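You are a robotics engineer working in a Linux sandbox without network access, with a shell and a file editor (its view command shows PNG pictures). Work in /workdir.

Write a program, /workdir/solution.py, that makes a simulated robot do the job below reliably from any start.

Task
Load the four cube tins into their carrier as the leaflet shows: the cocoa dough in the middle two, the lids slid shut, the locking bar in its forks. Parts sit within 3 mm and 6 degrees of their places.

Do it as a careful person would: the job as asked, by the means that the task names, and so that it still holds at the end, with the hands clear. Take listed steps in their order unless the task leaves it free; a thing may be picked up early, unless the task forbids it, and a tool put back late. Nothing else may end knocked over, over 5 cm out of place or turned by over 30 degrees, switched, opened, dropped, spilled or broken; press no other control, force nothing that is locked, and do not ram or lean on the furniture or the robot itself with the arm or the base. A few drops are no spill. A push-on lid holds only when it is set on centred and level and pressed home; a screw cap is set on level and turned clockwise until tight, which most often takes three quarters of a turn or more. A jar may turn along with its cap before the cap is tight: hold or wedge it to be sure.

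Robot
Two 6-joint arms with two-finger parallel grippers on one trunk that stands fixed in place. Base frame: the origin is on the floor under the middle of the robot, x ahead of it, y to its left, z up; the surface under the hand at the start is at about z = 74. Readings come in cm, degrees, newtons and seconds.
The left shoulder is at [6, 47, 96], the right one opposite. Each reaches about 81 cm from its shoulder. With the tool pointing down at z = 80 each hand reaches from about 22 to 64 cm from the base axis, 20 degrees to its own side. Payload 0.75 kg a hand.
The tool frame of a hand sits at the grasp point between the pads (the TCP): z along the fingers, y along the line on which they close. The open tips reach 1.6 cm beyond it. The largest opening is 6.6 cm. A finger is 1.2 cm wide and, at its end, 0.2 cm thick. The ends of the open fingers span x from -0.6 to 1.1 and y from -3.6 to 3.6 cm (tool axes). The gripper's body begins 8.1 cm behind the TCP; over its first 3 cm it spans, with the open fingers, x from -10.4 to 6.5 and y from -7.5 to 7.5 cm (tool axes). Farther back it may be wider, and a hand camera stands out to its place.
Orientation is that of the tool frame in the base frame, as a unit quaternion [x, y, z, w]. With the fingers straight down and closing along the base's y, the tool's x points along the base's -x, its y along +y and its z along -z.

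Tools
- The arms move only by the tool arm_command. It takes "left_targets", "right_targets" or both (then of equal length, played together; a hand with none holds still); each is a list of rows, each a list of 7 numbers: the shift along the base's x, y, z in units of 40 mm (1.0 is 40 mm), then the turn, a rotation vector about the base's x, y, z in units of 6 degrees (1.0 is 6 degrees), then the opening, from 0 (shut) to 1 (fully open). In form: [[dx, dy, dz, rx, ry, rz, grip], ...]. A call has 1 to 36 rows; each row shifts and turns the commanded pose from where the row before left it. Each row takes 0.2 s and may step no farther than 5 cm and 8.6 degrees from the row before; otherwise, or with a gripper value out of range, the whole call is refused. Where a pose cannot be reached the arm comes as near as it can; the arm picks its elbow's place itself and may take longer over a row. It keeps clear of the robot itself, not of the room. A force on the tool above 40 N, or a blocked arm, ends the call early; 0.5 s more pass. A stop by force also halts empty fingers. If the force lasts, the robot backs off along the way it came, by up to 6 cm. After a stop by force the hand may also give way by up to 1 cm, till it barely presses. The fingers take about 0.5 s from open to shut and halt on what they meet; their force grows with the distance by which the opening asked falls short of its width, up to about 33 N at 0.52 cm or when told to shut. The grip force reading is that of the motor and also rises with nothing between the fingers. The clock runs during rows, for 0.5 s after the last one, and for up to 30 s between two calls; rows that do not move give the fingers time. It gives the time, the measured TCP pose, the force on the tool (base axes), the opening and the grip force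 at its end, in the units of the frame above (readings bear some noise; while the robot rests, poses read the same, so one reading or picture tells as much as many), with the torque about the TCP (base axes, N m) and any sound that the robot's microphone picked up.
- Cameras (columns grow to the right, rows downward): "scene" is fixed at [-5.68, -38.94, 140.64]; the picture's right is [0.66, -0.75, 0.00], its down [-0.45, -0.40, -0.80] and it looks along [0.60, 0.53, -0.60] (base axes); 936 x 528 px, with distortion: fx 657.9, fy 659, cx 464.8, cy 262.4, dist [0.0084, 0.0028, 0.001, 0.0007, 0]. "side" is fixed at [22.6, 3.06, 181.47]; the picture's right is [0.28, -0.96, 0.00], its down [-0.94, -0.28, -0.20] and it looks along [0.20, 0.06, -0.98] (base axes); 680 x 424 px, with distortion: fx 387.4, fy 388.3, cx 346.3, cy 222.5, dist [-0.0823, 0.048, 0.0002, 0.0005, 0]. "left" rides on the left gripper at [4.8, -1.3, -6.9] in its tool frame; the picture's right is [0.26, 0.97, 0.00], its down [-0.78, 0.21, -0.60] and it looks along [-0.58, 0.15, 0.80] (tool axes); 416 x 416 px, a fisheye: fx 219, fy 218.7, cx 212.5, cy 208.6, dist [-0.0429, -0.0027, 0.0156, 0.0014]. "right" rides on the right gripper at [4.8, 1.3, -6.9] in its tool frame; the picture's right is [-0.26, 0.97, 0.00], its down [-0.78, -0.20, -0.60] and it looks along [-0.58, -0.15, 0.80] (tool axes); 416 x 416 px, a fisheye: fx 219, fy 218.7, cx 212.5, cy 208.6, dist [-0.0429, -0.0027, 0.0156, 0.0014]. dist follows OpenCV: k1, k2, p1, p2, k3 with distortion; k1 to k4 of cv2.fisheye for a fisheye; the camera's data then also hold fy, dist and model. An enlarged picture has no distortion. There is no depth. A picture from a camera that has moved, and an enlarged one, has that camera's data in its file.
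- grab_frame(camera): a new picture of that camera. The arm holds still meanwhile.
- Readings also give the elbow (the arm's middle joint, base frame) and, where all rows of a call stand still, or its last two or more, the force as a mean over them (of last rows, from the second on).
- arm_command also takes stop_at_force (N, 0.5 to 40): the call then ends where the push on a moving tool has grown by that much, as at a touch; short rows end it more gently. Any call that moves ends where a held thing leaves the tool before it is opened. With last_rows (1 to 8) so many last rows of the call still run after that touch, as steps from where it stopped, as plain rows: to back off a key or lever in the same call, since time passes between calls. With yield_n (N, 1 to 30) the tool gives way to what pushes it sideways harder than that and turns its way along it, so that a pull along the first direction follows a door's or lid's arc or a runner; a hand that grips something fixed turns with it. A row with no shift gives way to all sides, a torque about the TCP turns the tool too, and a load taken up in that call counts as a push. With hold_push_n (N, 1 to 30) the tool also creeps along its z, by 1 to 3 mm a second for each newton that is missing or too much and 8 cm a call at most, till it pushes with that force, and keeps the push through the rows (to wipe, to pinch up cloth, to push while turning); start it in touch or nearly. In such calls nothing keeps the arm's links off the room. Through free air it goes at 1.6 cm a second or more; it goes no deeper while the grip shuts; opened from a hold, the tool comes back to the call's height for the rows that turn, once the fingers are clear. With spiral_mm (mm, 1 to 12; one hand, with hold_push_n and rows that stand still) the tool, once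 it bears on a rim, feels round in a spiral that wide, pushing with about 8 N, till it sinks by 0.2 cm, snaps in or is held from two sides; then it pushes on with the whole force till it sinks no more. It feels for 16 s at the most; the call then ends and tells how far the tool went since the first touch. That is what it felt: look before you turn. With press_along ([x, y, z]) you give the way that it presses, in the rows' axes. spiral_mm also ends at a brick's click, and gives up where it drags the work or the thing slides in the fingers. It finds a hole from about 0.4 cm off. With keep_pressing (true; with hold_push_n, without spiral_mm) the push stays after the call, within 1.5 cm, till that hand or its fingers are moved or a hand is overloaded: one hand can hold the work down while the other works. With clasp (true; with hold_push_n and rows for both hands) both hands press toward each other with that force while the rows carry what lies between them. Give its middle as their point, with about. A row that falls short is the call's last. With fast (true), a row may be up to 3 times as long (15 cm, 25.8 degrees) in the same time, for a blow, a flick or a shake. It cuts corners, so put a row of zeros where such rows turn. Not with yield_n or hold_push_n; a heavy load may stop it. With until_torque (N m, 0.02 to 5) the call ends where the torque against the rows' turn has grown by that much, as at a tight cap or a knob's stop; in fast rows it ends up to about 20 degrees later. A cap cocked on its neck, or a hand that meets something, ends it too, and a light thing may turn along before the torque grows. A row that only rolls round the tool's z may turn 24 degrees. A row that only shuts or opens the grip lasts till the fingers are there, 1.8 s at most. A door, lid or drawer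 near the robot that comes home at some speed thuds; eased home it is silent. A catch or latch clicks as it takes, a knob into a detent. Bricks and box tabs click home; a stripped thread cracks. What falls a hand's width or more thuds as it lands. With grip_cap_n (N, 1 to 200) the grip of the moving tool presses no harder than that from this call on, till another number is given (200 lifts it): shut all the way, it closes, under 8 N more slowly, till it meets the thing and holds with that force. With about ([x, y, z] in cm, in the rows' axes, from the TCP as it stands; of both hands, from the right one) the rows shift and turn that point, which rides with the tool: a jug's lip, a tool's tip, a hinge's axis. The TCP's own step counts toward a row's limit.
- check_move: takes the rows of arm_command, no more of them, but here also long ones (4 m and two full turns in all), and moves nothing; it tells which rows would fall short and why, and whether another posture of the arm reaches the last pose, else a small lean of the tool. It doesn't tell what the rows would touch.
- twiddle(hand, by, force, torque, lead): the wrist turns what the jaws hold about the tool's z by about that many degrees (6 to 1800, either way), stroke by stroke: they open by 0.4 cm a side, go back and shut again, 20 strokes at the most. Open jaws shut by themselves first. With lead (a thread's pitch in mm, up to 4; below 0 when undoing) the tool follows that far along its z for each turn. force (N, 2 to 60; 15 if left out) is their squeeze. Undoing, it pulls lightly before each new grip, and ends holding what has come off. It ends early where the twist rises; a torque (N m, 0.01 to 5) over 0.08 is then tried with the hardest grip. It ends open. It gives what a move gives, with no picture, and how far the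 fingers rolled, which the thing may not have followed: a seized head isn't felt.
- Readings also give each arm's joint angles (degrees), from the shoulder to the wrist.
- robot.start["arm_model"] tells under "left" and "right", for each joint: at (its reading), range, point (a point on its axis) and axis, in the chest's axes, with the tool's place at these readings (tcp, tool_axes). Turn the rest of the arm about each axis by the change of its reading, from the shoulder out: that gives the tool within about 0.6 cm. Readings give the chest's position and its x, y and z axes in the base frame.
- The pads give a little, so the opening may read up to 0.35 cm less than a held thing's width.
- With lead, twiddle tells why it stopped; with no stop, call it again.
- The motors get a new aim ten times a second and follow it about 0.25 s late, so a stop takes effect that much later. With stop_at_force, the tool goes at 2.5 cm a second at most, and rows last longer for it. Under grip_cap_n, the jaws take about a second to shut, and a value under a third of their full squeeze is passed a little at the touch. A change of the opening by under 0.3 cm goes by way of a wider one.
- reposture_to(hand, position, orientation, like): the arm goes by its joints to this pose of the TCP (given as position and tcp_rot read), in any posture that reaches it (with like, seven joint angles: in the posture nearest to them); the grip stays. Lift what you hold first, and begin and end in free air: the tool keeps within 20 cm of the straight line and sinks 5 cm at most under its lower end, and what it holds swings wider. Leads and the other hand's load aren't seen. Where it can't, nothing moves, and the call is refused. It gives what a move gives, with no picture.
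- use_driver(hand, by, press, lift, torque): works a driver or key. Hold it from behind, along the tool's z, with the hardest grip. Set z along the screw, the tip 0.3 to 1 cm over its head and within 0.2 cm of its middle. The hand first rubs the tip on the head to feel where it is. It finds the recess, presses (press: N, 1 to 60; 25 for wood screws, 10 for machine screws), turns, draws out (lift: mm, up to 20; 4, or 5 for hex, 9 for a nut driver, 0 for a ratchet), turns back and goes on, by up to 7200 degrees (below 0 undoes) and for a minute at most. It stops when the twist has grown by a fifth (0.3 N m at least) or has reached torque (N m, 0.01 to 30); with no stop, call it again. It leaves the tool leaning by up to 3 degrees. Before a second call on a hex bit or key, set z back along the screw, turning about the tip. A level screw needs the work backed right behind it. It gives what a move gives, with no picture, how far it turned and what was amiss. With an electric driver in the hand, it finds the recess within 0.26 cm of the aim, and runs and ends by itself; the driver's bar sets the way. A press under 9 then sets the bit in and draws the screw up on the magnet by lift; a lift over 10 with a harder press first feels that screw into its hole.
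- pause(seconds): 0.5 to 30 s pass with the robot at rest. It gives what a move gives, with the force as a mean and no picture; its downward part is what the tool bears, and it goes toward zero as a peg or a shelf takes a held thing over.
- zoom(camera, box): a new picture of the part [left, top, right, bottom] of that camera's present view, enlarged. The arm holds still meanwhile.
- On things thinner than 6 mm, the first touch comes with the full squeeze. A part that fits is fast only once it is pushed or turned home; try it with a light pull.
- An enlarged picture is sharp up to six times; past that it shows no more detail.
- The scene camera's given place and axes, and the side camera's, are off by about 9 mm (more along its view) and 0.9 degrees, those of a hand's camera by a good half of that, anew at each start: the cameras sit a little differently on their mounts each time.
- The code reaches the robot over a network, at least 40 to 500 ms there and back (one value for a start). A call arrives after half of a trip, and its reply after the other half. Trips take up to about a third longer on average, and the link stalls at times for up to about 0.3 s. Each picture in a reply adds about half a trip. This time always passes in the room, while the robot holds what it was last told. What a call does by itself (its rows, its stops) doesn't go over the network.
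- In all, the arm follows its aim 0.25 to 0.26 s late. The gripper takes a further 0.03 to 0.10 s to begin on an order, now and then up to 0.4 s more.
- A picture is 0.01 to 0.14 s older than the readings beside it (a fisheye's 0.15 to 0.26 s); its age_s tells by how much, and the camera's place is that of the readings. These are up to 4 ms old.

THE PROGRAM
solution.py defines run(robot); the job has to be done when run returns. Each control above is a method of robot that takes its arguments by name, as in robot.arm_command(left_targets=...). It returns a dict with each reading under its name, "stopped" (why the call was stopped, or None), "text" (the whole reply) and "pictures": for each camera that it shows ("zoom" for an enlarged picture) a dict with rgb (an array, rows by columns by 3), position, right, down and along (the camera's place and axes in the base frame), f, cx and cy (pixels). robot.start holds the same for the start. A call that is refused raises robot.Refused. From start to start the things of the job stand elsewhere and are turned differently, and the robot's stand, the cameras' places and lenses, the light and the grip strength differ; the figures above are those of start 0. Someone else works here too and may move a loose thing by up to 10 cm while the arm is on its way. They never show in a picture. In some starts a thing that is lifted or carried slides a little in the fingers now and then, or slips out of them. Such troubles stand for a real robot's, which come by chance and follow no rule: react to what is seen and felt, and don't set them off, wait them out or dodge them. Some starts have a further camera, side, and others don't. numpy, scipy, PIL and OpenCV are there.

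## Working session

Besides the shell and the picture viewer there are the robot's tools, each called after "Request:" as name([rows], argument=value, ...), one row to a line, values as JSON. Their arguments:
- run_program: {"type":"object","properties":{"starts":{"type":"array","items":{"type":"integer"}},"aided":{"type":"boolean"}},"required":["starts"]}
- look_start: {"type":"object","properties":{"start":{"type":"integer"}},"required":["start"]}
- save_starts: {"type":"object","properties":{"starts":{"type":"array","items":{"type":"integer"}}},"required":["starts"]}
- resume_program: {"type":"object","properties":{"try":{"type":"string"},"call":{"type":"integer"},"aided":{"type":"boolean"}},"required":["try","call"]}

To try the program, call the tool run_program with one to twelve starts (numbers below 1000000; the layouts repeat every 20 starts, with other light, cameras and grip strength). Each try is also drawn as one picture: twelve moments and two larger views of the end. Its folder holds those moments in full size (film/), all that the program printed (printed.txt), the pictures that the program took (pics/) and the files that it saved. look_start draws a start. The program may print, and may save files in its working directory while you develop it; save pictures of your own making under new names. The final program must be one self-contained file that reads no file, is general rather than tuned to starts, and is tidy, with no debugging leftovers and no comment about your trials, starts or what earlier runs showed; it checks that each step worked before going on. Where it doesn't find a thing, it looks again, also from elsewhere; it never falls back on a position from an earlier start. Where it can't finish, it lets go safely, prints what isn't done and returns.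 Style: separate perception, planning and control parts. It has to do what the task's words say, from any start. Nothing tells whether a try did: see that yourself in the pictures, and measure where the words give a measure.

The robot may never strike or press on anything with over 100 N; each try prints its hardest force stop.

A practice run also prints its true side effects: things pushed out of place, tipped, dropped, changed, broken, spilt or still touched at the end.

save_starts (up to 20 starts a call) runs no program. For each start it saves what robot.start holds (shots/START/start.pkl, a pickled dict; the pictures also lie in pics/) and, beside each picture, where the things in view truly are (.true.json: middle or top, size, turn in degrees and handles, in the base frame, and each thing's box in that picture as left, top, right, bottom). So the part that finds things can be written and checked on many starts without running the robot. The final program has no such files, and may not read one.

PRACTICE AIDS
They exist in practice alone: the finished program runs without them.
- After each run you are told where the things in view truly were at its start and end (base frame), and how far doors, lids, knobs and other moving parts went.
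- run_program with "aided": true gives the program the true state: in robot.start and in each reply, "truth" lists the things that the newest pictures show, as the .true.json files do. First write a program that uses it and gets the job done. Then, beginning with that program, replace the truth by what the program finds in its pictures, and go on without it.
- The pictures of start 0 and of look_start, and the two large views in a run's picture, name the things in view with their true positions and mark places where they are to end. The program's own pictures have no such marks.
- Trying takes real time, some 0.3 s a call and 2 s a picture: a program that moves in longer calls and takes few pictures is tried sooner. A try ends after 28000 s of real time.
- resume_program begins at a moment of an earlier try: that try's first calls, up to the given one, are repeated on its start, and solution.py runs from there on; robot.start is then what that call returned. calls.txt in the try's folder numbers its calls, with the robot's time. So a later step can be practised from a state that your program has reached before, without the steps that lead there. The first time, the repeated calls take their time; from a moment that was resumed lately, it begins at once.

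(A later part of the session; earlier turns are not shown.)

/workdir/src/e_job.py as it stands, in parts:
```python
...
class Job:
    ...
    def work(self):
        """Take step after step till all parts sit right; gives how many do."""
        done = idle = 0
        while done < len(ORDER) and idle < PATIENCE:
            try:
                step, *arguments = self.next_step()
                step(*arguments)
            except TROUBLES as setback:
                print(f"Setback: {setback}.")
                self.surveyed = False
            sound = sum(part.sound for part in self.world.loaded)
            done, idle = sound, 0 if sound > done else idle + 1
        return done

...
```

```bash
cd /workdir; for d in runs/054*; do echo "$d: $(sed 's/Setback: //; s/; the command.*//; s/the //g' $d/printed.txt | cut -c1-70 | tr '\n' '|')"; done
```

```text
runs/054_start4100: stopped in row 2 (left hand): held thing left tool|lid slipped out of fingers.|lid is not where it was.|Done: tins are filled, shut and locked in their carrier.|
runs/054_start4101: lid is not where it was.|stopped in row 8 (left hand): held thing left tool|bar slipped out of fingers.|Done: tins are filled, shut and locked in their carrier.|
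runs/054_start4102: tin is not where it was.|Done: tins are filled, shut and locked in their carrier.|
runs/054_start4103: tin is not where it was.|Done: tins are filled, shut and locked in their carrier.|
runs/054_start4104: Done: tins are filled, shut and locked in their carrier.|
runs/054_start4105: fingers did not close on bar.|tin is not where it was.|fingertips meet nothing at bar.|fingertips meet nothing at bar.|left hand did not get where it was sent.|carrier is not seen.|carrier is not seen.|right arm is too short for a move.|carrier is not seen.|carrier is not seen.|carrier is not seen.|carrier is not seen.|right arm is too short for a move.|carrier is not seen.|carrier is not seen.|right arm is too short for a move.|right arm is too short for a move.|right arm is too short for a move.|carrier is not seen.|carrier is not seen.|right arm is too short for a move.|carrier is not seen.|carrier is not seen.|right arm is too short for a move.|carrier is not seen.|right arm is too short for a move.|carrier is not seen.|carrier is not seen.|right arm is too short for a move.|carrier is not seen.|right arm is too short for a move.|carrier is not seen.|carrier is not seen.|right arm is too short for a move.|Not done. Still to go in: bar|
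runs/054_start4106: Done: tins are filled, shut and locked in their carrier.|
runs/054_start4107: Done: tins are filled, shut and locked in their carrier.|
runs/054_start4108: stopped in row 11 (left hand): held thing left tool|plain roll slipped out of fingers.|stopped in row 18 (left hand): held thing left tool|lid slipped out of fingers.|Done: tins are filled, shut and locked in their carrier.|
runs/054_start4109: Done: tins are filled, shut and locked in their carrier.|
```

```bash
cd /workdir && ls && ls runs | tail -15 && ls runs/054_start4105 && cat runs/054_start4105/printed.txt | head -80 && wc -l runs/054_start4105/calls.txt
```

```text
__pycache__
build.sh
dev.py
dr
e1.py
ed.py
err_031_start12.pkl
err_031_start15.pkl
err_031_start16.pkl
err_031_start9.pkl
exp7.py
exp8.py
exp9.py
fin
hook.py
lg
lib.py
m_new.txt
m_old.txt
mont.py
old
pics
runs
sb
shapefit.py
shots
sm
solution.py
src
src_028
src_032
src_038
src_041
src_046
src_049
src_054
start0
survey.pkl
sv
t10.py
t11.py
t12.py
t13.py
t14.py
t15.py
t16.py
t17.py
t18.py
t20.py
t21.py
t22.py
t23.py
t24.py
t25.py
t26.py
t27.py
t28.py
t29.py
t30.py
t31.py
t32.py
t33.py
t34.py
t35.py
t36.py
t40.py
t41.py
t42.py
t43.py
t44.py
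t45.py
t46.py
t47.py
t50.py
t51.py
t52.py
t53.py
t54.py
t55.py
t56.py
t57.py
t58.py
t60.py
t61.py
t62.py
t63.py
t64.py
t65.py
t66.py
t67.py
t68.py
t69.py
t70.py
t71.py
t72.py
t73.py
t74.py
t75.py
t76.py
t77.py
t78.py
t79.py
t80.py
t81.py
tp.py
tr.py
v.py
053_start95
053_start96
053_start97
053_start98
053_start99
054_start4100
054_start4101
054_start4102
054_start4103
054_start4104
054_start4105
054_start4106
054_start4107
054_start4108
054_start4109
calls.txt
film
film.png
pics
printed.txt
solution.py
Setback: the fingers did not close on the bar.
Setback: the tin is not where it was.
Setback: the fingertips meet nothing at the bar.
Setback: the fingertips meet nothing at the bar.
Setback: the left hand did not get where it was sent.
Setback: the carrier is not seen.
Setback: the carrier is not seen.
Setback: the right arm is too short for a move.
Setback: the carrier is not seen.
Setback: the carrier is not seen.
Setback: the carrier is not seen.
Setback: the carrier is not seen.
Setback: the right arm is too short for a move.
Setback: the carrier is not seen.
Setback: the carrier is not seen.
Setback: the right arm is too short for a move.
Setback: the right arm is too short for a move.
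Setback: the right arm is too short for a move.
Setback: the carrier is not seen.
Setback: the carrier is not seen.
Setback: the right arm is too short for a move.
Setback: the carrier is not seen.
Setback: the carrier is not seen.
Setback: the right arm is too short for a move.
Setback: the carrier is not seen.
Setback: the right arm is too short for a move.
Setback: the carrier is not seen.
Setback: the carrier is not seen.
Setback: the right arm is too short for a move.
Setback: the carrier is not seen.
Setback: the right arm is too short for a move.
Setback: the carrier is not seen.
Setback: the carrier is not seen.
Setback: the right arm is too short for a move.
Not done. Still to go in: bar
2024 runs/054_start4105/calls.txt
```

View /workdir/runs/054_start4105/film.png

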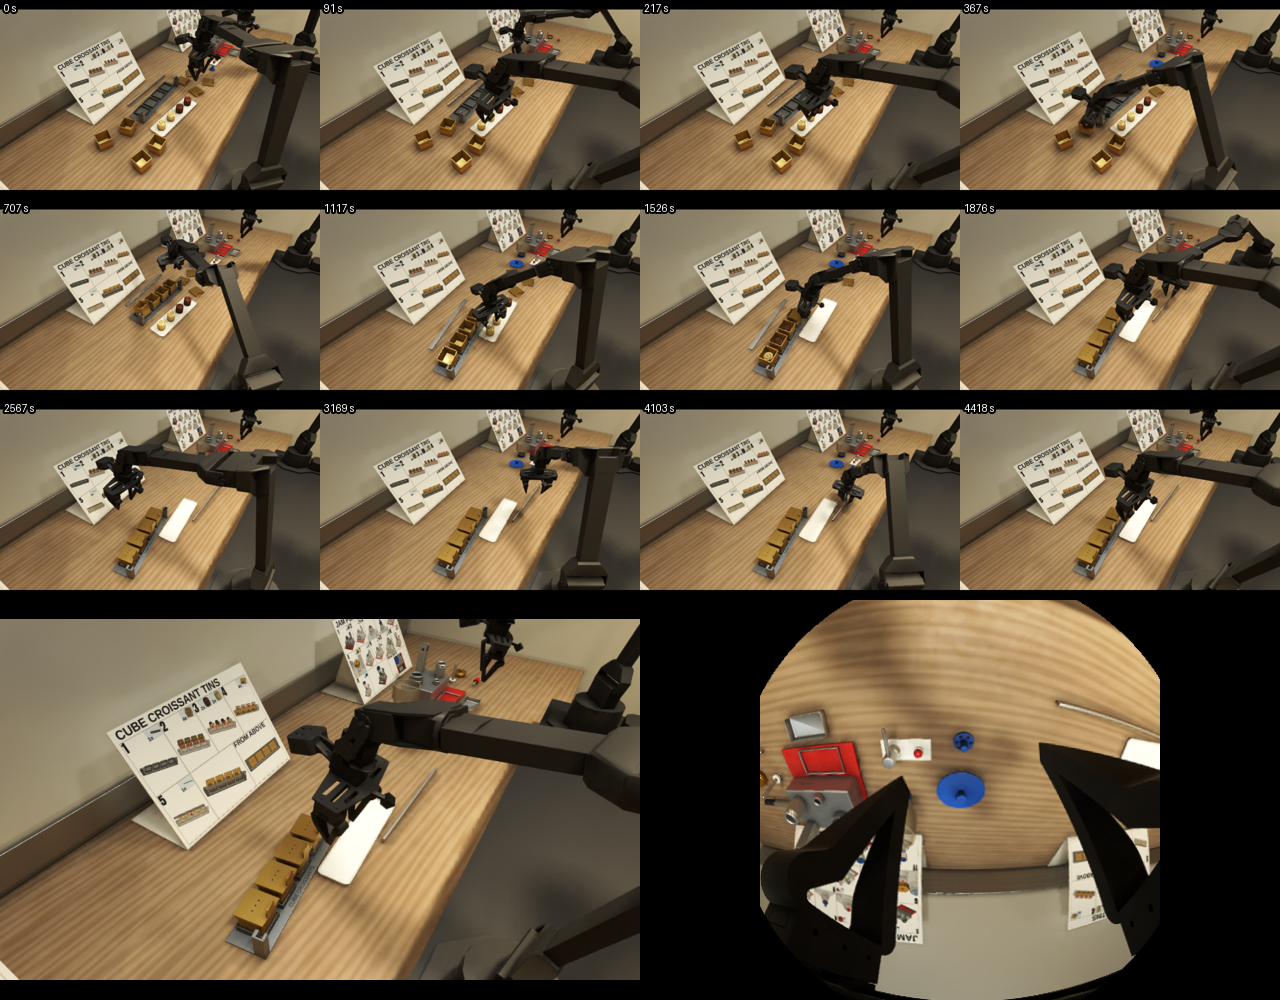

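```bash
cd /workdir && cat src/e_job.py
```

```text
# ============================================================================
# The job
# ============================================================================

LOOKOUTS = {"left": [([39, 44, 97], 0, 5), ([56, 44, 97], 0, 10), ([58, 27, 94], -12, 18), ([56, 10, 94], -12, 27),
                     ([39, 16, 97], -12, 8)],
            "right": [([55, -9, 96], 20, 20), ([39, -9, 97], 15, 8)]}
HANDOVER = pose([46, 1, TABLE_Z + 16], rot_z(85) @ rot_x(15) @ rot_y(135))
ORDER = (TIN,) * 4 + ROLLS + (LID,) * 4 + (BAR,)
PATIENCE = 40  # steps and setbacks in a row that bring no further part in
TROUBLES = (Setback, ValueError, IndexError)  # a fit to a picture that shows too little can fail outright


class Job:
    def __init__(self, robot):
        self.world = World()
        self.left, self.right = (Hand(robot, side, self.world) for side in ("left", "right"))
        self.tours, self.surveyed = 0, False
        self.drawn_from, self.jolted = [], []

    def tour(self, hand):
        """Pictures of the table from above, each time from slightly other places."""
        sights, aside = [], rot_z(137 * self.tours) @ [2.5 * min(self.tours, 1), 0, 0]
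        for position, heading, tilt in LOOKOUTS[hand.side]:
            hand.arrive(pose(position + aside, tool_rotation(heading, tilt)))
            sights.append(hand.look())
        hand.move(REST[hand.side], pace=4.0)
        return sights

    def survey(self):
        left, right = self.tour(self.left), self.tour(self.right)
        self.tours += 1
        if not self.world.anchor(left):
            raise Setback("the carrier is not seen")
        self.world.align(self.world.spot_carrier(right))
        self.left.calibrate(left)
        self.right.calibrate(right)
        guesses = self.world.take_stock(left + right)
        if len(self.world.loaded) < len(ORDER):
            kind, base, seat = self.next_seat()
            guesses.append(Part(kind, base.frame @ seat))
        for guess in guesses:
            if guess.kind in self.world.missing():
                on_left = abreast(guess.middle, self.left.kinematics.shoulder) < 66 or guess.middle[1] > 0
                hand = self.left if on_left else self.right
                self.world.add_stray(guess, hand.look_round(guess.middle))
                hand.travel(REST[hand.side])
        self.world.map_room(left + right)

    def start_afresh(self):
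        self.right.withdraw()
        self.left.withdraw()
        self.survey()
        if self.world.missing():
            self.survey()
        self.surveyed = True

    def next_seat(self):
        """The kind of part that goes in next, what it goes onto, and where on that."""
        done = len(self.world.loaded)
        kind = ORDER[done]
        if kind in (TIN, BAR):
            return kind, self.world.carrier, POCKETS[done] if kind is TIN else BAR_SEAT
        return kind, self.world.loaded[done % 4], LID_SHUT if kind is LID else ROLL_SEAT

    def seat(self, gap, away=(0, 0, 4.0)):
        self.world.fit_in(self.left.load, *self.next_seat()[1:])
        self.left.let_go(gap, away)

    def load_tin(self, tin, grasp):
        hand, (_, carrier, pocket) = self.left, self.next_seat()
        hand.pick(tin, grasp)
        hand.lower(carrier, lambda: clear_of(hand.placing(carrier.frame @ pocket), TIN_RELEASE, carrier),
                   POCKET_TOP + 0.3, 0.25, 0.45)
        self.seat(0.8)

    def load_roll(self, roll, grasp):
        hand, tin = self.left, self.next_seat()[1]
        hand.pick(roll, grasp)
        hand.lower(tin, lambda: clear_of(hand.placing(tin.frame @ ROLL_SEAT), ROLL_RELEASE, tin),
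                   TIN_HEIGHT - 0.7, 0.12, 0.6, ROLL_LANDING)
        self.seat(0.55, OVER_ROLL)

    def close_tin(self, lid, grasp):
        hand, tin = self.left, self.next_seat()[1]

        def slid(back, up=0.0):
            return hand.placing(tin.frame @ pose([-back, 0, up]) @ LID_SHUT)

        hand.pick(lid, grasp)
        hand.line_up(tin, lambda: slid(6.0, 0.8), 0.14, (1, 0, -1))
        hand.way_out = [slid(6.0)]
        for back, up in ((5.2, -0.05), (4.0, -0.05), (1.5, 0), (-0.25, 0)):
            hand.move(slid(back, up), pace=0.4, learn=0)
            hand.track(tin)
        lid.put(hand.tool @ hand.hold)
        if not lies_in(lid, tin.frame @ LID_SHUT):
            raise Setback("the lid does not run on its tin's rim")
        self.seat(2.0)

    def inspect(self, part):
        """How far a part that has been put in lies from its seat; None if it is not seen there."""
        sights = self.right.watch(self.left) if part.kind is BAR else [self.left.track(part)]
        if part.kind in ROLLS:
            part.base.local = part.base.seat
            self.world.measure(part.base, TIN_PLAY, sights)
        if part.kind is COCOA:
            sights[0].view.stress_tint()
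        if part.kind is BAR:
            self.jolted = self.world.jolted_lids(sights)
        return self.world.measure(part, SEAT_SPREADS[part.kind], sights)

    def prove(self, part):
        """Look whether the part that went in last sits right, and mend it if not."""
        post = self.left.eased(tool_at(part.middle + [-1, 0, 8], tool_rotation(-15, 28)))
        if part.kind is not BAR and apart(self.left.tool, post)[0] > 7:
            self.left.travel(post)
        misses = []
        for attempt in range(9):
            miss = self.inspect(part)
            if miss is None:
                break
            if sits_right(part.kind, miss / (1 + 0.04 * attempt)):
                part.local, part.sound = part.seat, True
                return
            misses.append(miss[:2])
            if part.kind in ROLLS:
                self.centre_roll(part, centring_shift(misses))
            elif part.kind is LID and miss[2] < 0.25:
                self.left.slide(part, sliding_grasps(self.left, part.base)[0], pose([0.3 - miss[0], 0, 0]))
            else:
                break
        self.world.take_out(part)
        raise Setback(f"the {part.kind.name} does not sit right")

    def centre_roll(self, roll, shift):
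        """Draw a roll to the middle of its tin with the shut fingertips on the trailing side of its top."""
        hand = self.left
        rotation = hand.eased(tool_at(roll.middle + [1.5, 0, 2], tool_rotation(-30, 15)))[:3, :3]
        hand.press_on(roll, np.r_[-0.6 * unit(shift), ROLL_HEIGHT], rotation)
        hand.drag(roll.base.frame[:3, :2] @ shift)
        roll.local = roll.seat
        hand.move(raised(hand.tool, 2.5), shifted(hand.tool, OVER_ROLL), pace=2.6)

    def relay_lid(self, hand, lid, grasp, place):
        self.left.travel(REST["left"])
        hand.pick(lid, grasp)
        hand.set_down(place)
        hand.track(lid)
        lid.sound = True
        hand.travel(REST[hand.side])

    def turn_over(self, part, hand, grasp, place):
        hand.pick(part, grasp)
        hand.set_down(place)
        self.surveyed = False

    def draw_carrier(self, grasp, place):
        carrier, start = self.world.carrier, self.world.carrier.frame
        self.left.slide(carrier, grasp, inverse(start) @ place, 0.2)
        self.drawn_from.append(start)
        self.surveyed = False

    def fetch_bar(self, bar, grasp):
        """Bring the bar out from behind the carrier while that is still empty."""
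        hand, carrier = self.left, self.world.carrier
        hand.pick(bar, grasp)
        over = BAR.resting(np.array([-2, 5, 0]), FORK_TOP + 3, rot_y(BAR.pitch_of(hand.picked_at)))
        hand.travel(carrier.frame @ over @ inverse(hand.hold))
        sight = hand.look()
        if self.world.locate(sight, carrier, Spread(1.0, 1.0, 3.0, 1.5), bar).support < SURE:
            for _, fix in self.world.spot_carrier([sight]):
                carrier.put(fix.frame)
        hand.set_down(choose_bar_place(hand, hand, self.world, bar, grasp))
        hand.track(bar)
        bar.sound, self.surveyed = BAR.pitch_of(bar.frame) == 0, False

    def tow_bar(self, bar, spot, rotation, places):
        """Draw a bar that the fingers cannot get round into the open, with their tips pressed on its end."""
        self.left.press_on(bar, spot, rotation)
        bar.put(places[-2])
        bar.sound = self.surveyed = False
        self.left.wipe(np.diff([apply(place, spot) for place in places], axis=0))

    def stand_bar(self, bar, grasp):
        """Set a flat bar on its edge: the left hand turns it halfway, the right one takes it by its faces and goes on."""
        upright = bar_grasp(0, along=apply(grasp.tool, TIP)[1] - 3.3)
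        place = choose_bar_place(self.right, self.left, self.world, bar, upright)
        self.left.pick(bar, grasp)
        self.left.travel(HANDOVER @ inverse(self.left.hold))
        self.right.take_from(self.left, upright._replace(tool=BAR_FLIP @ upright.tool))
        place = self.right.picked_at = place @ BAR_FLIP
        self.right.set_down(raised(place, -0.4))
        bar.put(place @ BAR_FLIP)
        self.surveyed = False

    def watch_bar(self):
        """How far the held bar's two ends lie from their places."""
        def seen(swing):
            bar.put(hand.tool @ slipped(hand.hold, [0, 0, 0, 0, swing, 0]))
            return gauge(bar, [0.3, 0.8, 0.3, 3, 1.5, 1], sights, self.world.parts(bar))

        hand, bar, sights = self.left, self.left.load, self.right.watch(self.left)
        frame, support = seen(0)
        if support < 0.62:
            frame, support = surest(map(seen, range(-24, 25, 4)))
        if support < 0.53 or hand.width < 0.6 * hand.held_width:
            raise Setback("the bar is not seen in the fingers")
        hand.hold = hand.steady_hold = inverse(hand.tool) @ frame
        return apply(inverse(self.world.carrier.frame @ BAR_SEAT) @ frame, BAR_ENDS) - BAR_ENDS

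    def steer_bar(self, ends, within=np.inf, learn=0.7):
        """Move the held bar till its ends lie as given, and tell where they are."""
        for attempt in range(6):
            goal = self.left.placing(self.world.carrier.frame @ BAR_SEAT @ bar_between(ends))
            self.left.move(clear_of(goal, 1.4, *self.world.loaded), pace=0.3, learn=learn)
            seen = self.watch_bar()
            if (np.abs(seen - ends) < np.multiply(within, 1 + 0.2 * attempt)).all():
                break
        return seen

    def lock(self, bar, grasp):
        """Bring the bar down behind the lids' tabs, set its right end in against the fork's wall, then its left."""
        hand, carrier = self.left, self.world.carrier
        self.right.grip(FULL_WIDTH)
        hand.pick(bar, grasp)
        ends = np.array([[-0.7, 0.4, 5.2], [-0.8, 0.4, 6.6]])
        hand.travel(raised(hand.placing(carrier.frame @ BAR_SEAT @ bar_between(ends)), 1.5))
        hand.track(carrier)
        self.watch_bar()
        self.steer_bar(ends, [0.3, 0.4, 1.0])
        ends[:, 2] = 3.0, 4.4
        self.steer_bar(ends, [0.3, 0.3, 0.5])
        for end, levels in enumerate((((2.7, 4.3), (1.2, 2.8)), ((1.0, 2.6), (1.2, 1.2)))):
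            for probe in (-0.05, -0.05, -0.3, 0.15, -0.15):
                ends[end, 0], ends[:, 2] = probe, levels[0]
                self.steer_bar(ends, np.roll([[0.15, 0.25, 0.4], [0.4, 0.25, 0.5]], end, 0), 0.7 - 0.3 * end)
                ends[:, 2] = levels[1]
                if self.steer_bar(ends, learn=0)[:end + 1, 2].max() < 1.75:
                    break
            else:
                raise Setback("the bar does not go into its forks")
            ends[:, 1] = -0.2
        self.seat(0.9)

    def preparation(self):
        """The step, if any, that had better come before the carrier is full."""
        hand, world = self.left, self.world
        origin = [*self.drawn_from, world.carrier.frame][0]
        if not world.loaded and self.tours < 6 and (choice := choose_carrier_place(hand, world, origin)):
            return self.draw_carrier, *choice
        for bar in world.spare(BAR):
            if not bar_waits_well(hand, world, bar, bar.frame):
                if not world.loaded and (grasp := choose_bar_grasp(hand, world, bar)):
                    return self.fetch_bar, bar, grasp
                if len(world.loaded) <= 4 and (choice := choose_tow(hand, world, bar)):
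                    return self.tow_bar, bar, *choice
        return None

    def next_step(self):
        """What to do next: a method and its arguments."""
        hand, world = self.left, self.world
        if not self.surveyed:
            return (self.start_afresh,)
        if world.loaded and not world.loaded[-1].sound:
            return self.prove, world.loaded[-1]
        if step := self.preparation():
            return step
        kind, base, seat = self.next_seat()
        for part in world.spare(kind):
            if lies_in(part, base.frame @ seat):
                return world.fit_in, part, base, seat
            if kind is BAR and (grasp := choose_bar_grasp(hand, world, part)):
                return self.stand_bar if BAR.pitch_of(part.frame) else self.lock, part, grasp
            if kind is BAR and (choice := choose_tow(hand, world, part)):
                return self.tow_bar, part, *choice
        if kind is TIN and (choice := choose_tin(hand, world, base.frame @ seat)):
            return self.load_tin, *choice
        if kind in ROLLS and (choice := choose_roll(hand, world, kind, base)):
            return self.load_roll, *choice
        if kind is LID and (choice := choose_lid(hand, world, base)):
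            return self.close_tin, *choice
        for giver in (self.right, hand):
            if kind is LID and (choice := choose_relay(giver, hand, world, base)):
                return self.relay_lid, giver, *choice
        for part in world.spare(kind):
            if choice := choose_turn((hand, self.right), world, part):
                return self.turn_over, part, *choice
        raise Setback(f"there is no {kind.name} that the hands can take")

    def work(self):
        """Take step after step till all parts sit right; gives how many do."""
        done = idle = 0
        while done < len(ORDER) and idle < PATIENCE:
            try:
                step, *arguments = self.next_step()
                step(*arguments)
            except TROUBLES as setback:
                print(f"Setback: {setback}.")
                self.surveyed = False
            sound = sum(part.sound for part in self.world.loaded)
            done, idle = sound, 0 if sound > done else idle + 1
        return done

    def stand_down(self):
        """Leave the hands empty and clear; a load that cannot be put back is given up."""
        for hand in (self.right, self.left):
            for attempt in range(4):
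                try:
                    hand.withdraw()
                    break
                except TROUBLES as setback:
                    print(f"Setback: {setback}.")
                    hand.load = hand.load if attempt < 2 else None


def run(robot):
    job = Job(robot)
    try:
        done = job.work()
    finally:
        job.stand_down()
    if done < len(ORDER):
        print("Not done. Still to go in:", ", ".join(kind.name for kind in ORDER[done:]))
    elif job.jolted:
        print(f"Not done. All parts went in, but {len(job.jolted)} of the lids or their tins no longer sit right.")
    else:
        print("Done: the tins are filled, shut and locked in their carrier.")
```

```bash
cd /workdir && cat src/b4_survey.py src/d2_hand.py
```

```text
# ----------------------------------------------------------------------------
# The whole table, from several pictures
# ----------------------------------------------------------------------------

STOCK = {TIN: 4, PLAIN: 2, COCOA: 2, LID: 4, BAR: 1}
TABLE_CELL = 0.5
TABLE_GRID = np.stack(np.meshgrid(np.arange(24, 80, TABLE_CELL), np.arange(-32, 76, TABLE_CELL), [TABLE_Z],
                                  indexing="ij"), -1)[:, :, 0]


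class World:
    """What is known of the table: the carrier, the parts in it, the loose parts, and where the wood is bare.

    gone holds the last known poses of parts that are no longer seen there.
    """

    def __init__(self):
        self.carrier = None
        self.loaded, self.loose, self.gone = [], [], []
        self.room = None

    def parts(self, *but):
        return [part for part in [self.carrier, *self.loaded, *self.loose] if part not in but]

    def assembly(self):
        """The carrier with the tins and lids in it, as one thing to look for."""
        shape = CARRIER.shape
        for part in self.loaded:
            if part.kind in (TIN, LID) and part.sound:
                shape = shape.joined(part.kind.shape, inverse(self.carrier.frame) @ part.frame)
        level = POCKET_TOP if len(self.loaded) < 3 else POCKETS[0][2, 3] + TIN_HEIGHT
        return Kind(CARRIER.name, shape, level, 0, 180, (0, 180))

    def lookalikes(self):
        """The carrier's pose shifted by one pocket either way, where it would look much the same."""
        return [self.carrier.frame @ pose([0, side * POCKET_PITCH, 0]) for side in (1, -1)]

    def has_shifted(self, sight, fix):
        return any(sight.locate(fix.kind, guess, Spread(1.0, 1.0)).support > fix.support + 0.06 for guess in self.lookalikes())

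    def around(self, part, *but):
        """The parts that may hide some of this one, save those that count as one with it."""
        return [other for other in self.parts(part, *but) if not (other.root is part and other.sound)
                and abreast(other.middle, part.middle) < other.kind.radius + part.kind.radius + 5]

    def spare(self, kind):
        """The loose parts of a kind that may be taken next: one that has fallen comes first, as it may be in the way."""
        parts = [part for part in self.loose if part.kind is kind]
        return [part for part in parts if not part.sound] or parts

    def upright(self, kind):
        return [part for part in self.spare(kind) if kind.pitch_of(part.frame) == 0]

    def locate(self, sight, part, spread, *but):
        return sight.locate(self.assembly() if part is self.carrier else part.kind, part.frame, spread, self.around(part, *but))

    def fit_in(self, part, base, seat):
        along = apply(inverse(base.frame @ seat), part.middle)[0] * (part.kind is LID)
        part.base, part.local, part.seat, part.sound = base, shifted(seat, [along, 0, 0]), seat, False
        self.loose.remove(part)
        self.loaded.append(part)

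    def take_out(self, part):
        part.put(part.frame)
        self.loaded.remove(part)
        self.loose.append(part)

    def measure(self, part, spread, sights):
        """How far a part that has been put in lies from its seat, in the seat's axes; None if it is not seen."""
        frame, support = gauge(part, spread, sights, self.around(part))
        if support < 0.5:
            return None
        part.put(frame, part.base)
        return difference(part.local, part.seat)

    def jolted_lids(self, sights):
        """The lids that were shut, but that the pictures show slid back or tipped with their tins."""
        def shift(lid):
            rivals = [lid.frame @ pose([-back, 0, 0]) for back in range(4)]
            rivals += [nudged(lid.frame, [2, 0, -4], [0, 0, 0, 0, tip, 0]) for tip in range(8, 57, 8)]
            frame, _ = surest(gauge(Part(LID, rival), [0.6, 0.2, 0.5, 2, 4, 2], sights, self.around(lid)) for rival in rivals)
            return apart(frame, lid.frame)[0]

        return [part for part in self.loaded if part.kind is LID and shift(part) > 0.5]

    def missing(self):
        known = [part.kind for part in self.loaded + self.loose]
        return [kind for kind, count in STOCK.items() if known.count(kind) < count]

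    def spot_carrier(self, sights):
        """The pictures of one hand that show the carrier, each with its fix. The hand's lean need not be known."""
        assembly = self.assembly()
        guesses = [self.carrier.frame, *self.lookalikes()] if self.carrier else []
        fixes = [sight.locate(assembly, guess, Spread(1.5, 1.5, 3.0, 1.5)) for sight in sights for guess in guesses]
        if not any(fix.support > 1.15 * SURE and fix.shown > 0.7 for fix in fixes):
            for sight in sights:
                fixes += sight.find(assembly, self.carrier.frame[:3, 3] if self.carrier else below(sight), 22, 0, 30, 3, 3.0)
        best = max(fixes, key=lambda fix: fix.support * (3 + fix.shown), default=None)
        if best is None or best.support < SURE:
            return []
        seen = []
        for sight in sights:
            sight.error = best.error
            fix = max([sight.locate(assembly, best.frame, Spread(1.5, 1.5, 2.0, 1.1)),
                       *sight.find(assembly, best.frame[:3, 3], 3.5, yaw_of(best.frame), 3, 1, 1.1)], key=lambda fix: fix.support)
            if fix.support > 0.88 * best.support and fix.shown > 0.3:
                seen.append((sight, fix))
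        return seen

    def anchor(self, sights):
        """Place the carrier so that the hand's path as seen from it matches the path as read, and tie the pictures to it."""
        seen = self.spot_carrier(sights)
        while len(seen) > 1:
            read = np.array([sight.tool[:2, 3] for sight, _ in seen]) @ [1, 1j]
            local = np.array([(inverse(fix.frame) @ sight.tool)[:2, 3] for sight, fix in seen]) @ [1, 1j]
            turn = np.angle(np.vdot(local - local.mean(), read - read.mean()))
            origins = read - local * np.exp(1j * turn)
            misses = np.abs(origins - origins.mean())
            if misses.max() < 0.9:
                self.carrier = self.carrier or Part(CARRIER, None)
                self.carrier.put(pose([origins.mean().real, origins.mean().imag, TABLE_Z], rot_z(np.degrees(turn))))
                return self.align(seen)
            del seen[misses.argmax()]
        return False

    def align(self, seen):
        for sight, fix in seen:
            sight.tie(fix, self.carrier.frame)
        return bool(seen)

    def find_upright(self, sights):
        """Find the loose parts that stand upright. Tall ones come first, since what they cover cannot be another part."""
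        self.loose = [part for part in self.loose if part.trusted]
        for kind in self.missing():
            rivals = []
            for sight in sights:
                rivals += sight.find(kind, below(sight) + [0, 0, TRAY_FLOOR * (kind in ROLLS)], 20, 0, 180,
                                     STOCK[kind] + 1, 0.3, self.parts())
            if kind is BAR:
                self.map_room(sights)
                rivals = [self.cross_check(fix, sights) for fix in rivals if fix.support > 0.8 * SURE and self.stands_free(fix)]
            for fix in sorted(rivals, key=lambda fix: -fix.support * (0.5 + fix.shown)):
                alone = all(apart(fix.frame, part.frame)[0] > 3 for part in self.loose + self.loaded)
                if fix.support > SURE and fix.shown > 0.6 and alone and kind in self.missing():
                    self.loose.append(Part(kind, fix.frame))

    def take_stock(self, sights):
        """Keep the loose parts that still stand where they stood. For the others, give guesses worth a closer look."""
        def among(part, parts):
            twins = [other for other in parts if part.sound and other.sound and other.kind is part.kind]
            return part.trusted or any(abreast(part.middle, twin.middle) < 2.5 for twin in twins)

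        former = self.loose + self.gone
        self.find_upright(sights)
        new = [part for part in self.loose if former and not among(part, former)]
        self.loose = [part for part in self.loose if part not in new]
        self.gone = [part for part in former if part.kind in self.missing() and not among(part, self.loose)]
        blots = [Part(kind, pose(blot)) for kind in self.missing() if kind.tint for blot in self.blots(kind, sights)[:2]]
        return sorted(new + blots[:1] + self.gone + blots[1:], key=lambda part: part.sound or part.kind is not BAR)

    def blots(self, kind, sights):
        """Points at which the pictures have the kind's tint though no known part is there, the clearest first."""
        grid = TABLE_GRID + [0, 0, 2.0]
        votes = np.array([sight.stain(kind, grid, self.parts()) for sight in sights])
        score = ndimage.gaussian_filter((votes.sum(0) / (np.abs(votes).sum(0) + 0.5)).clip(0), 0.7 * kind.radius / TABLE_CELL)
        peaks = (score == ndimage.maximum_filter(score, 9)) & (score > 0.15)
        return grid[peaks][np.argsort(-score[peaks])]

    def add_stray(self, guess, sights):
        """Make out a part near the guess in close pictures, and take it into the stock."""
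        kind = guess.kind
        if kind is BAR:
            points = guess.middle + box([-5, -3.3, -1.6, 0, 1.6, 3.3], [0], [0]) @ rot_z(yaw_of(guess.frame)).T
        else:
            points = [guess.middle] + [blot for blot in self.blots(kind, sights) if abreast(blot, guess.middle) < 5][:2]
        frame, support = make_out(guess, points, sights, self.around(guess))
        part, pitch = Part(kind, frame, False), kind.pitch_of(frame)
        level = kind.resting(part.middle, TABLE_Z + TRAY_FLOOR / 2 * (kind in ROLLS), rot_z(yaw_of(frame)) @ rot_y(pitch))
        if frame[2, 3] < level[2, 3] + 0.7 and apart(level, frame)[1] < (1.8 if kind is BAR else 5):
            part = Part(kind, level, pitch == 0)
        alone = all(abreast(part.middle, other.middle) > 2.5 for other in self.parts() if other.kind is kind)
        if alone and support > (0.58 if kind is BAR else 0.5):
            part.trusted = kind is BAR and part.middle[2] < TABLE_Z + 1
            self.loose.append(part)
            self.gone = [other for other in self.gone if other.kind in self.missing()]

    def map_room(self, sights):
        votes = np.array([sight.bareness(TABLE_GRID, self.parts()) for sight in sights])
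        covered = ground(TABLE_GRID.reshape(-1, 3), [self.carrier], 0.8).reshape(votes.shape[1:]) > TABLE_Z
        bare = covered | (votes.any(0) & (2 * (votes == 3).sum(0) >= (votes == 2).sum(0)))
        self.room = TABLE_CELL * ndimage.distance_transform_edt(np.pad(ndimage.median_filter(bare, 5)[1:-1, 1:-1], 1))

    def room_at(self, points):
        """How far the points are from anything on the table that is not a part of the job."""
        return ndimage.map_coordinates(self.room, ((points - TABLE_GRID[0, 0])[:, :2] / TABLE_CELL).T, order=1)

    def stands_free(self, fix):
        points = apply(fix.frame, fix.kind.shape.middles)
        return np.median(self.room_at(points)) > 0.9 and np.median(ground(points, self.parts(), 0.4)) <= TABLE_Z

    def cross_check(self, fix, sights):
        """Fit a part anew to all the pictures that show most of it."""
        def frame_of(values):
            return fix.frame @ pose([values[0], values[1], 0], rot_z(values[2]))

        looks = [(sight.view, lambda values, sight=sight: inverse(sight.camera()) @ frame_of(values),
                  sight.screens + sight.nearby(self.parts())) for sight in sights]
        shares = [sight.share_shown(fix.kind, look[1](np.zeros(3)), look[2]) for sight, look in zip(sights, looks)]
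        looks = [look for look, share in zip(looks, shares) if share >= 0.7 * max(shares)]
        values, support = search(fix.kind.shape, looks, [0.3, 1.5, 1.0], rivals=2)
        return fix._replace(frame=frame_of(values), support=support, shown=max(shares))


def below(sight):
    """The middle of the stretch of table that a survey picture shows."""
    return np.r_[sight.reading[:2, 3] + [3, 0], TABLE_Z]


REST = {"left": pose([36, 42, 98], tool_rotation(0, 10)), "right": pose([36, -30, 100], tool_rotation(20, 10))}
WATCH_POSTS = pose([-17, -12, 17], tool_rotation(25, 52)), pose([-3.5, -20.5, 17], tool_rotation(70, 38))


class Hand(Arm):
    """An arm with its camera: looks, lines up by sight, picks and lets go.

    load is the part in the fingers and hold its pose in the tool frame; way_out leads out of where the hand is engaged.
    """

    def __init__(self, robot, side, world):
        super().__init__(robot, side)
        self.world = world
        self.load = self.hold = self.steady_hold = self.picked_at = None
        self.held_width, self.way_out = 0.0, []
        self.mount, self.mount_support = None, -1.0
        self.place_camera(View(robot.start["pictures"][side]))

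    def place_camera(self, view):
        """Find where the camera sits on the hand, unless an earlier picture showed that better."""
        mount, support = camera_mount(view, self.kinematics.forward(self.motors), self.width)
        if support > self.mount_support:
            self.mount, self.mount_support = mount, support

    def fingers(self):
        return [(FINGERS[side], pose([0, side * self.width / 2, 0])) for side in (1, -1)]

    def look(self, other=None):
        """Take a picture, and make sure of the load in it. The other hand may be in view."""
        view = View(self.robot.grab_frame(camera=self.side)["pictures"][self.side])
        if self.mount_support < 0.8 and self.width > FULL_WIDTH - 0.2:
            self.place_camera(view)
        sight = Sight(view, self)
        if other:
            sight.screens += [(shape, inverse(sight.camera()) @ other.tool @ frame) for shape, frame in other.fingers()]
        if self.load:
            self.load.put(self.tool @ self.hold)
            self.hold, support, slid = sight.grasped(self.load.kind, self.steady_hold, self.world.around(self.load))
            if self.width < 0.6 * self.held_width or support < 0.3:
                part, self.load = self.load, None
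                raise Setback(f"the {part.kind.name} slipped out of the fingers")
            if slid:
                self.steady_hold = self.hold
            sight.screens.append((self.load.kind.shape, inverse(self.mount) @ self.hold))
        return sight

    def track(self, part):
        """Look at a part and correct where it and the hand are taken to be."""
        sight, part, spread = self.look(), part.root, Spread()
        if part.kind is BAR:  # its edges tell little of the hand's height, and nothing of the place along it
            spread, beside = Spread(y=0.03), self.world.locate(sight, self.world.carrier, Spread(0.8, 0.8, lean=1.5))
            if beside.support > SURE and beside.shown > 0.3:
                sight.error, spread = beside.error, Spread(y=0.03, lean=0.3, height=0.05)
        fix = self.world.locate(sight, part, spread, self.load)
        if fix.support < 1.1 * SURE:
            wider = spread._replace(x=2 * spread.x, y=2 * spread.y, lean=2 * spread.lean)
            fix = max(fix, self.world.locate(sight, part, wider, self.load),
                      key=lambda other: other.support + 0.05 * (other is fix))
        doubtful = part.kind is CARRIER and fix.support < 1.1 * SURE
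        if fix.support < (0.38 if part.kind is BAR else 0.5) or (doubtful and self.world.has_shifted(sight, fix)):
            raise Setback(f"the {part.kind.name} is not where it was")
        part.put(fix.frame)
        self.error = sight.error = fix.error
        return sight

    def look_round(self, point):
        """Pictures of a spot on the table from three sides."""
        heading = angle_about(np.eye(3)[2], np.eye(3)[0], point - self.kinematics.shoulder)
        excess = max(0, abreast(point, self.kinematics.shoulder) - 62)
        over, sights = pose([*point[:2], TABLE_Z + 15], rot_z(heading)) @ pose([-0.6 * excess, 0, 0]), []
        for aside in ([-7, 0, 0], [1, -11, 0], [1, 11, 0]):
            self.travel(over @ pose(aside, tool_rotation(0, 5)))
            sights.append(self.look())
        return sights

    def watch(self, other):
        """Pictures of the other hand's work at the carrier, tied to where that hand takes the carrier to be."""
        carrier, sights = self.world.carrier, []
        for post in sorted((carrier.frame @ post for post in WATCH_POSTS), key=lambda post: apart(post, self.tool)[0]):
            if apart(post, self.tool)[0] > 3:
                self.travel(post)
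            sight = self.look(other)
            fix = max((self.world.locate(sight, carrier, Spread(size, size, 3.0, size + 0.3)) for size in (0.5, 1.2, 2.0)),
                      key=lambda fix: fix.support)
            if fix.support < 0.5:
                raise Setback(f"the {self.side} camera does not see the carrier")
            sight.tie(fix, carrier.frame)
            self.calibrate([sight])
            sights.append(sight)
        return sights

    def placing(self, frame):
        """The tool pose that brings the load to the frame; a load that has swung may be left leaning a little."""
        for lean in range(6):
            tool = frame @ pose(rotation=rotvec(-lean * self.hold[1, :3])) @ inverse(self.hold)
            if self.kinematics.spare_reach(raised(offset(tool, -self.error), 4)) > 0.7:
                return tool
        raise Setback(f"the {self.load.kind.name} has turned too far in the fingers")

    def travel(self, goal):
        """Go to the goal over everything that stands between. A load goes gently and no higher than it must."""
        body = hand_points(self.width)
        if self.load:
            body = np.vstack([body, apply(self.hold, self.load.kind.shape.middles)])
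        parts, gap = self.world.parts(self.load), 1.6 if self.load else 3.5
        path = self.route(self.eased(self.tool), self.eased(goal))
        lack = ndimage.maximum_filter1d([gap - headroom(apply(frame, body), parts, 2.0) for frame in path], 5)
        places = np.array([frame[:2, 3] for frame in path])
        lack = (lack - np.linalg.norm(places[:, None] - places, axis=2)).max(1).clip(0)
        stride = 4 if np.dot(apart(path[0], path[-1]), [1, 0.3]) < 15 else 2
        self.move(*map(raised, path[::stride], lack[::stride]), goal, pace=1.8 if self.load else 4.0)

    def line_up(self, part, aim, within, way=(0, 0, -1)):
        """Bring the tool to the pose that aim() works out anew after each look at the part."""
        part.trusted = False
        self.travel(raised(aim(), 2.5))
        self.track(part)
        goal = raised(aim(), 0.3)
        for attempt in range(7):
            self.arrive(goal, way)
            self.track(part)
            miss = difference(self.tool, self.eased(aim()))
            if np.linalg.norm(miss * [1, 1, 0.3, 0.09, 0.06, 0.06]) < within * (1 + 0.2 * attempt):
                return
            goal = blend(goal, aim(), 1.0 if attempt < 2 else 0.5)
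        raise Setback(f"the {self.side} hand does not line up with the {part.kind.name}")

    def lower(self, part, aim, height, within, depth, focus=(0, 0, 0)):
        """Come down on aim() from a height. If that ends off, go up and come down again, allowing for the miss.

        The miss is that of the fingertips, or of the load's point focus.
        """
        self.line_up(part, lambda: raised(aim(), height), 0.18)
        allowance = np.zeros(3)
        for attempt in range(6):
            self.move(shifted(aim(), allowance), pace=0.5, learn=0)
            self.track(part)
            miss = apply(self.tool - aim(), apply(self.hold, focus) if self.load else TIP)
            if np.linalg.norm(miss[:2]) < within * (1 + 0.2 * attempt) and miss[2] < depth * (1 + 0.3 * attempt):
                return
            allowance -= np.clip(miss, -0.3, 0.3) * (0.8 if attempt == 0 else 0.5)
            self.move(raised(self.tool, height - miss[2]), pace=0.8, learn=0)
            self.arrive(shifted(raised(aim(), height), allowance * [1, 1, 0]))
        raise Setback(f"the {self.side} hand does not come down true on the {part.kind.name}")

    def drag(self, shift):
        """Inch the fingertips sideways while they bear on something, and then take the strain off the arm."""
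        start, command, nearest = apply(self.tool, TIP), raised(self.command, -0.05), np.inf
        for _ in range(24):
            gone = (apply(self.tool, TIP) - start) * [1, 1, 0]
            left = np.linalg.norm(shift - gone)
            if not 0.06 < left < nearest + 0.03:
                break
            if gone @ shift > 0.7 * shift @ shift:
                nearest = min(nearest, left)
            self._play([shifted(self.command, 0.1 * unit(shift - gone))])
        self._play([shifted(command, gone)])

    def wipe(self, steps):
        """Draw the fingertips along the steps while the robot keeps them pressed down, and lift them."""
        shifts = [np.zeros(3)] * 5 + list(np.repeat(steps / 2, 2, axis=0))
        self._send([np.r_[shift, 0, 0, 0] for shift in shifts], hold_push_n=4, press_along=[0, 0, -1])
        self._send([np.r_[0, 0, 0.5, 0, 0, 0]] * 8)
        self.settle()

    def touch_down(self, part, aim):
        """Line up over aim(), and inch down till the hand no longer follows."""
        self.line_up(part, lambda: raised(aim(), 1.3), 0.25)
        heights = [np.inf] * 4
        for _ in range(22):
            self._play([raised(self.command, -0.15)])
            heights.append(self.tool[2, 3] - self.eased(aim())[2, 3])
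            if heights[-1] < 0.9 and heights[-5] - heights[-1] < 0.2:
                return
        raise Setback(f"the fingertips meet nothing at the {part.kind.name}")

    def press_on(self, part, spot, rotation):
        """Bear with the shut fingertips on a spot of a part."""
        self.grip(0)
        self.touch_down(part, lambda: fingertips_on(apply(part.frame, spot), rotation))

    def close_on(self, part, grasp):
        self.move(self.tool, learn=0)
        self.grip(0)
        if not max(grasp.width - 0.6, 0.3 * grasp.width) < self.width < grasp.width + 0.3:
            raise Setback(f"the fingers did not close on the {part.kind.name}")

    def seize(self, part, grasp):
        """Come down round a part and close on it. For a bar flat on the table, the fingertips feel for the table."""
        self.grip(grasp.opening)
        if part.kind is BAR and part.middle[2] < TABLE_Z + BAR_WIDTH:
            self.touch_down(part, lambda: part.frame @ grasp.tool)
        else:
            self.lower(part, lambda: part.frame @ grasp.tool, grasp.depth + 0.5, 0.35, 0.35)
        self.close_on(part, grasp)

    def take_up(self, part, grasp):
        hold = inverse(self.tool) @ part.frame
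        hold[1, 3] -= apply(hold @ grasp.tool, TIP)[1]
        self.load, self.held_width, self.picked_at, self.way_out = part, self.width, part.frame, []
        self.hold = self.steady_hold = hold @ grasp.tipping

    def pick(self, part, grasp):
        part.sound = False
        self.seize(part, grasp)
        self.take_up(part, grasp)
        self.move(raised(self.tool, 2.0), pace=0.8)
        self.look()
        self.steady_hold = self.hold

    def take_from(self, other, grasp):
        """Take over what the other hand holds out."""
        def short_of(back):
            return part.frame @ grasp.tool @ pose([0, 0, -back])

        part = other.load
        other.look()
        part.put(other.tool @ other.hold)
        self.grip(grasp.opening + 1.5)
        self.move(short_of(12), short_of(7))
        self.way_out = [short_of(12)]
        for back in (4.5, 2.5, 1.0):
            self.arrive(short_of(back), self.tool[:3, 2])
            frame, support = gauge(part, [0.8, 0.1, 0.8, 2, 2, 2], [self.look(other)], [])
            if support < 0.4:
                raise Setback(f"the {self.side} camera does not see the {part.kind.name}")
            part.put(frame)
        self.move(short_of(0), pace=0.5, learn=0)
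        self.close_on(part, grasp)
        self.take_up(part, grasp)
        other.load, other.way_out = None, [other.tool @ pose([0, 0, -12])]
        other.withdraw()

    def slide(self, part, grasp, shift, lift=0.0):
        """Draw a part along by the shift, a pose in its own frame."""
        self.seize(part, grasp)
        place = part.frame @ shift
        self.move(raised(place @ inverse(part.frame) @ self.tool, lift), pace=0.3, learn=0)
        part.put(place, part.base)
        self.let_go(1.5, (0, 0, 6.0))

    def let_go(self, gap, away=(0, 0, 4.0)):
        """Open by the gap and withdraw."""
        self.load, self.way_out = None, []
        self.grip(self.width + gap)
        if gap < 0.6 and self.width < self.opening - 0.1:
            self.grip(self.opening - 0.35)
        self.move(raised(self.tool, 2.5), shifted(self.tool, away), pace=0.8)

    def set_down(self, place):
        part = self.load
        self.travel(raised(place @ inverse(self.hold), 2.5))
        self.look()
        self.arrive(raised(place @ inverse(self.hold), 1.2))
        self.move(raised(place @ inverse(self.hold), -0.1), pace=0.5, learn=0)
        part.put(place)
        self.let_go(2.0)

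    def withdraw(self):
        """Put back what the hand holds, and bring it clear."""
        self.settle()
        if self.load:
            self.look()
        elif self.opening < self.width - 0.1:
            self.grip(self.width + (2.0 if self.way_out else 0.8))
        while self.way_out:
            self.move(self.way_out.pop(), pace=0.4, learn=0)
        if self.load:
            self.set_down(choose_parking(self, self.world))
        self.move(raised(self.tool, max(0, TABLE_Z + 14 - self.tool[2, 3])), pace=1.5)
        self.travel(REST[self.side])
        self.grip(FULL_WIDTH)
```

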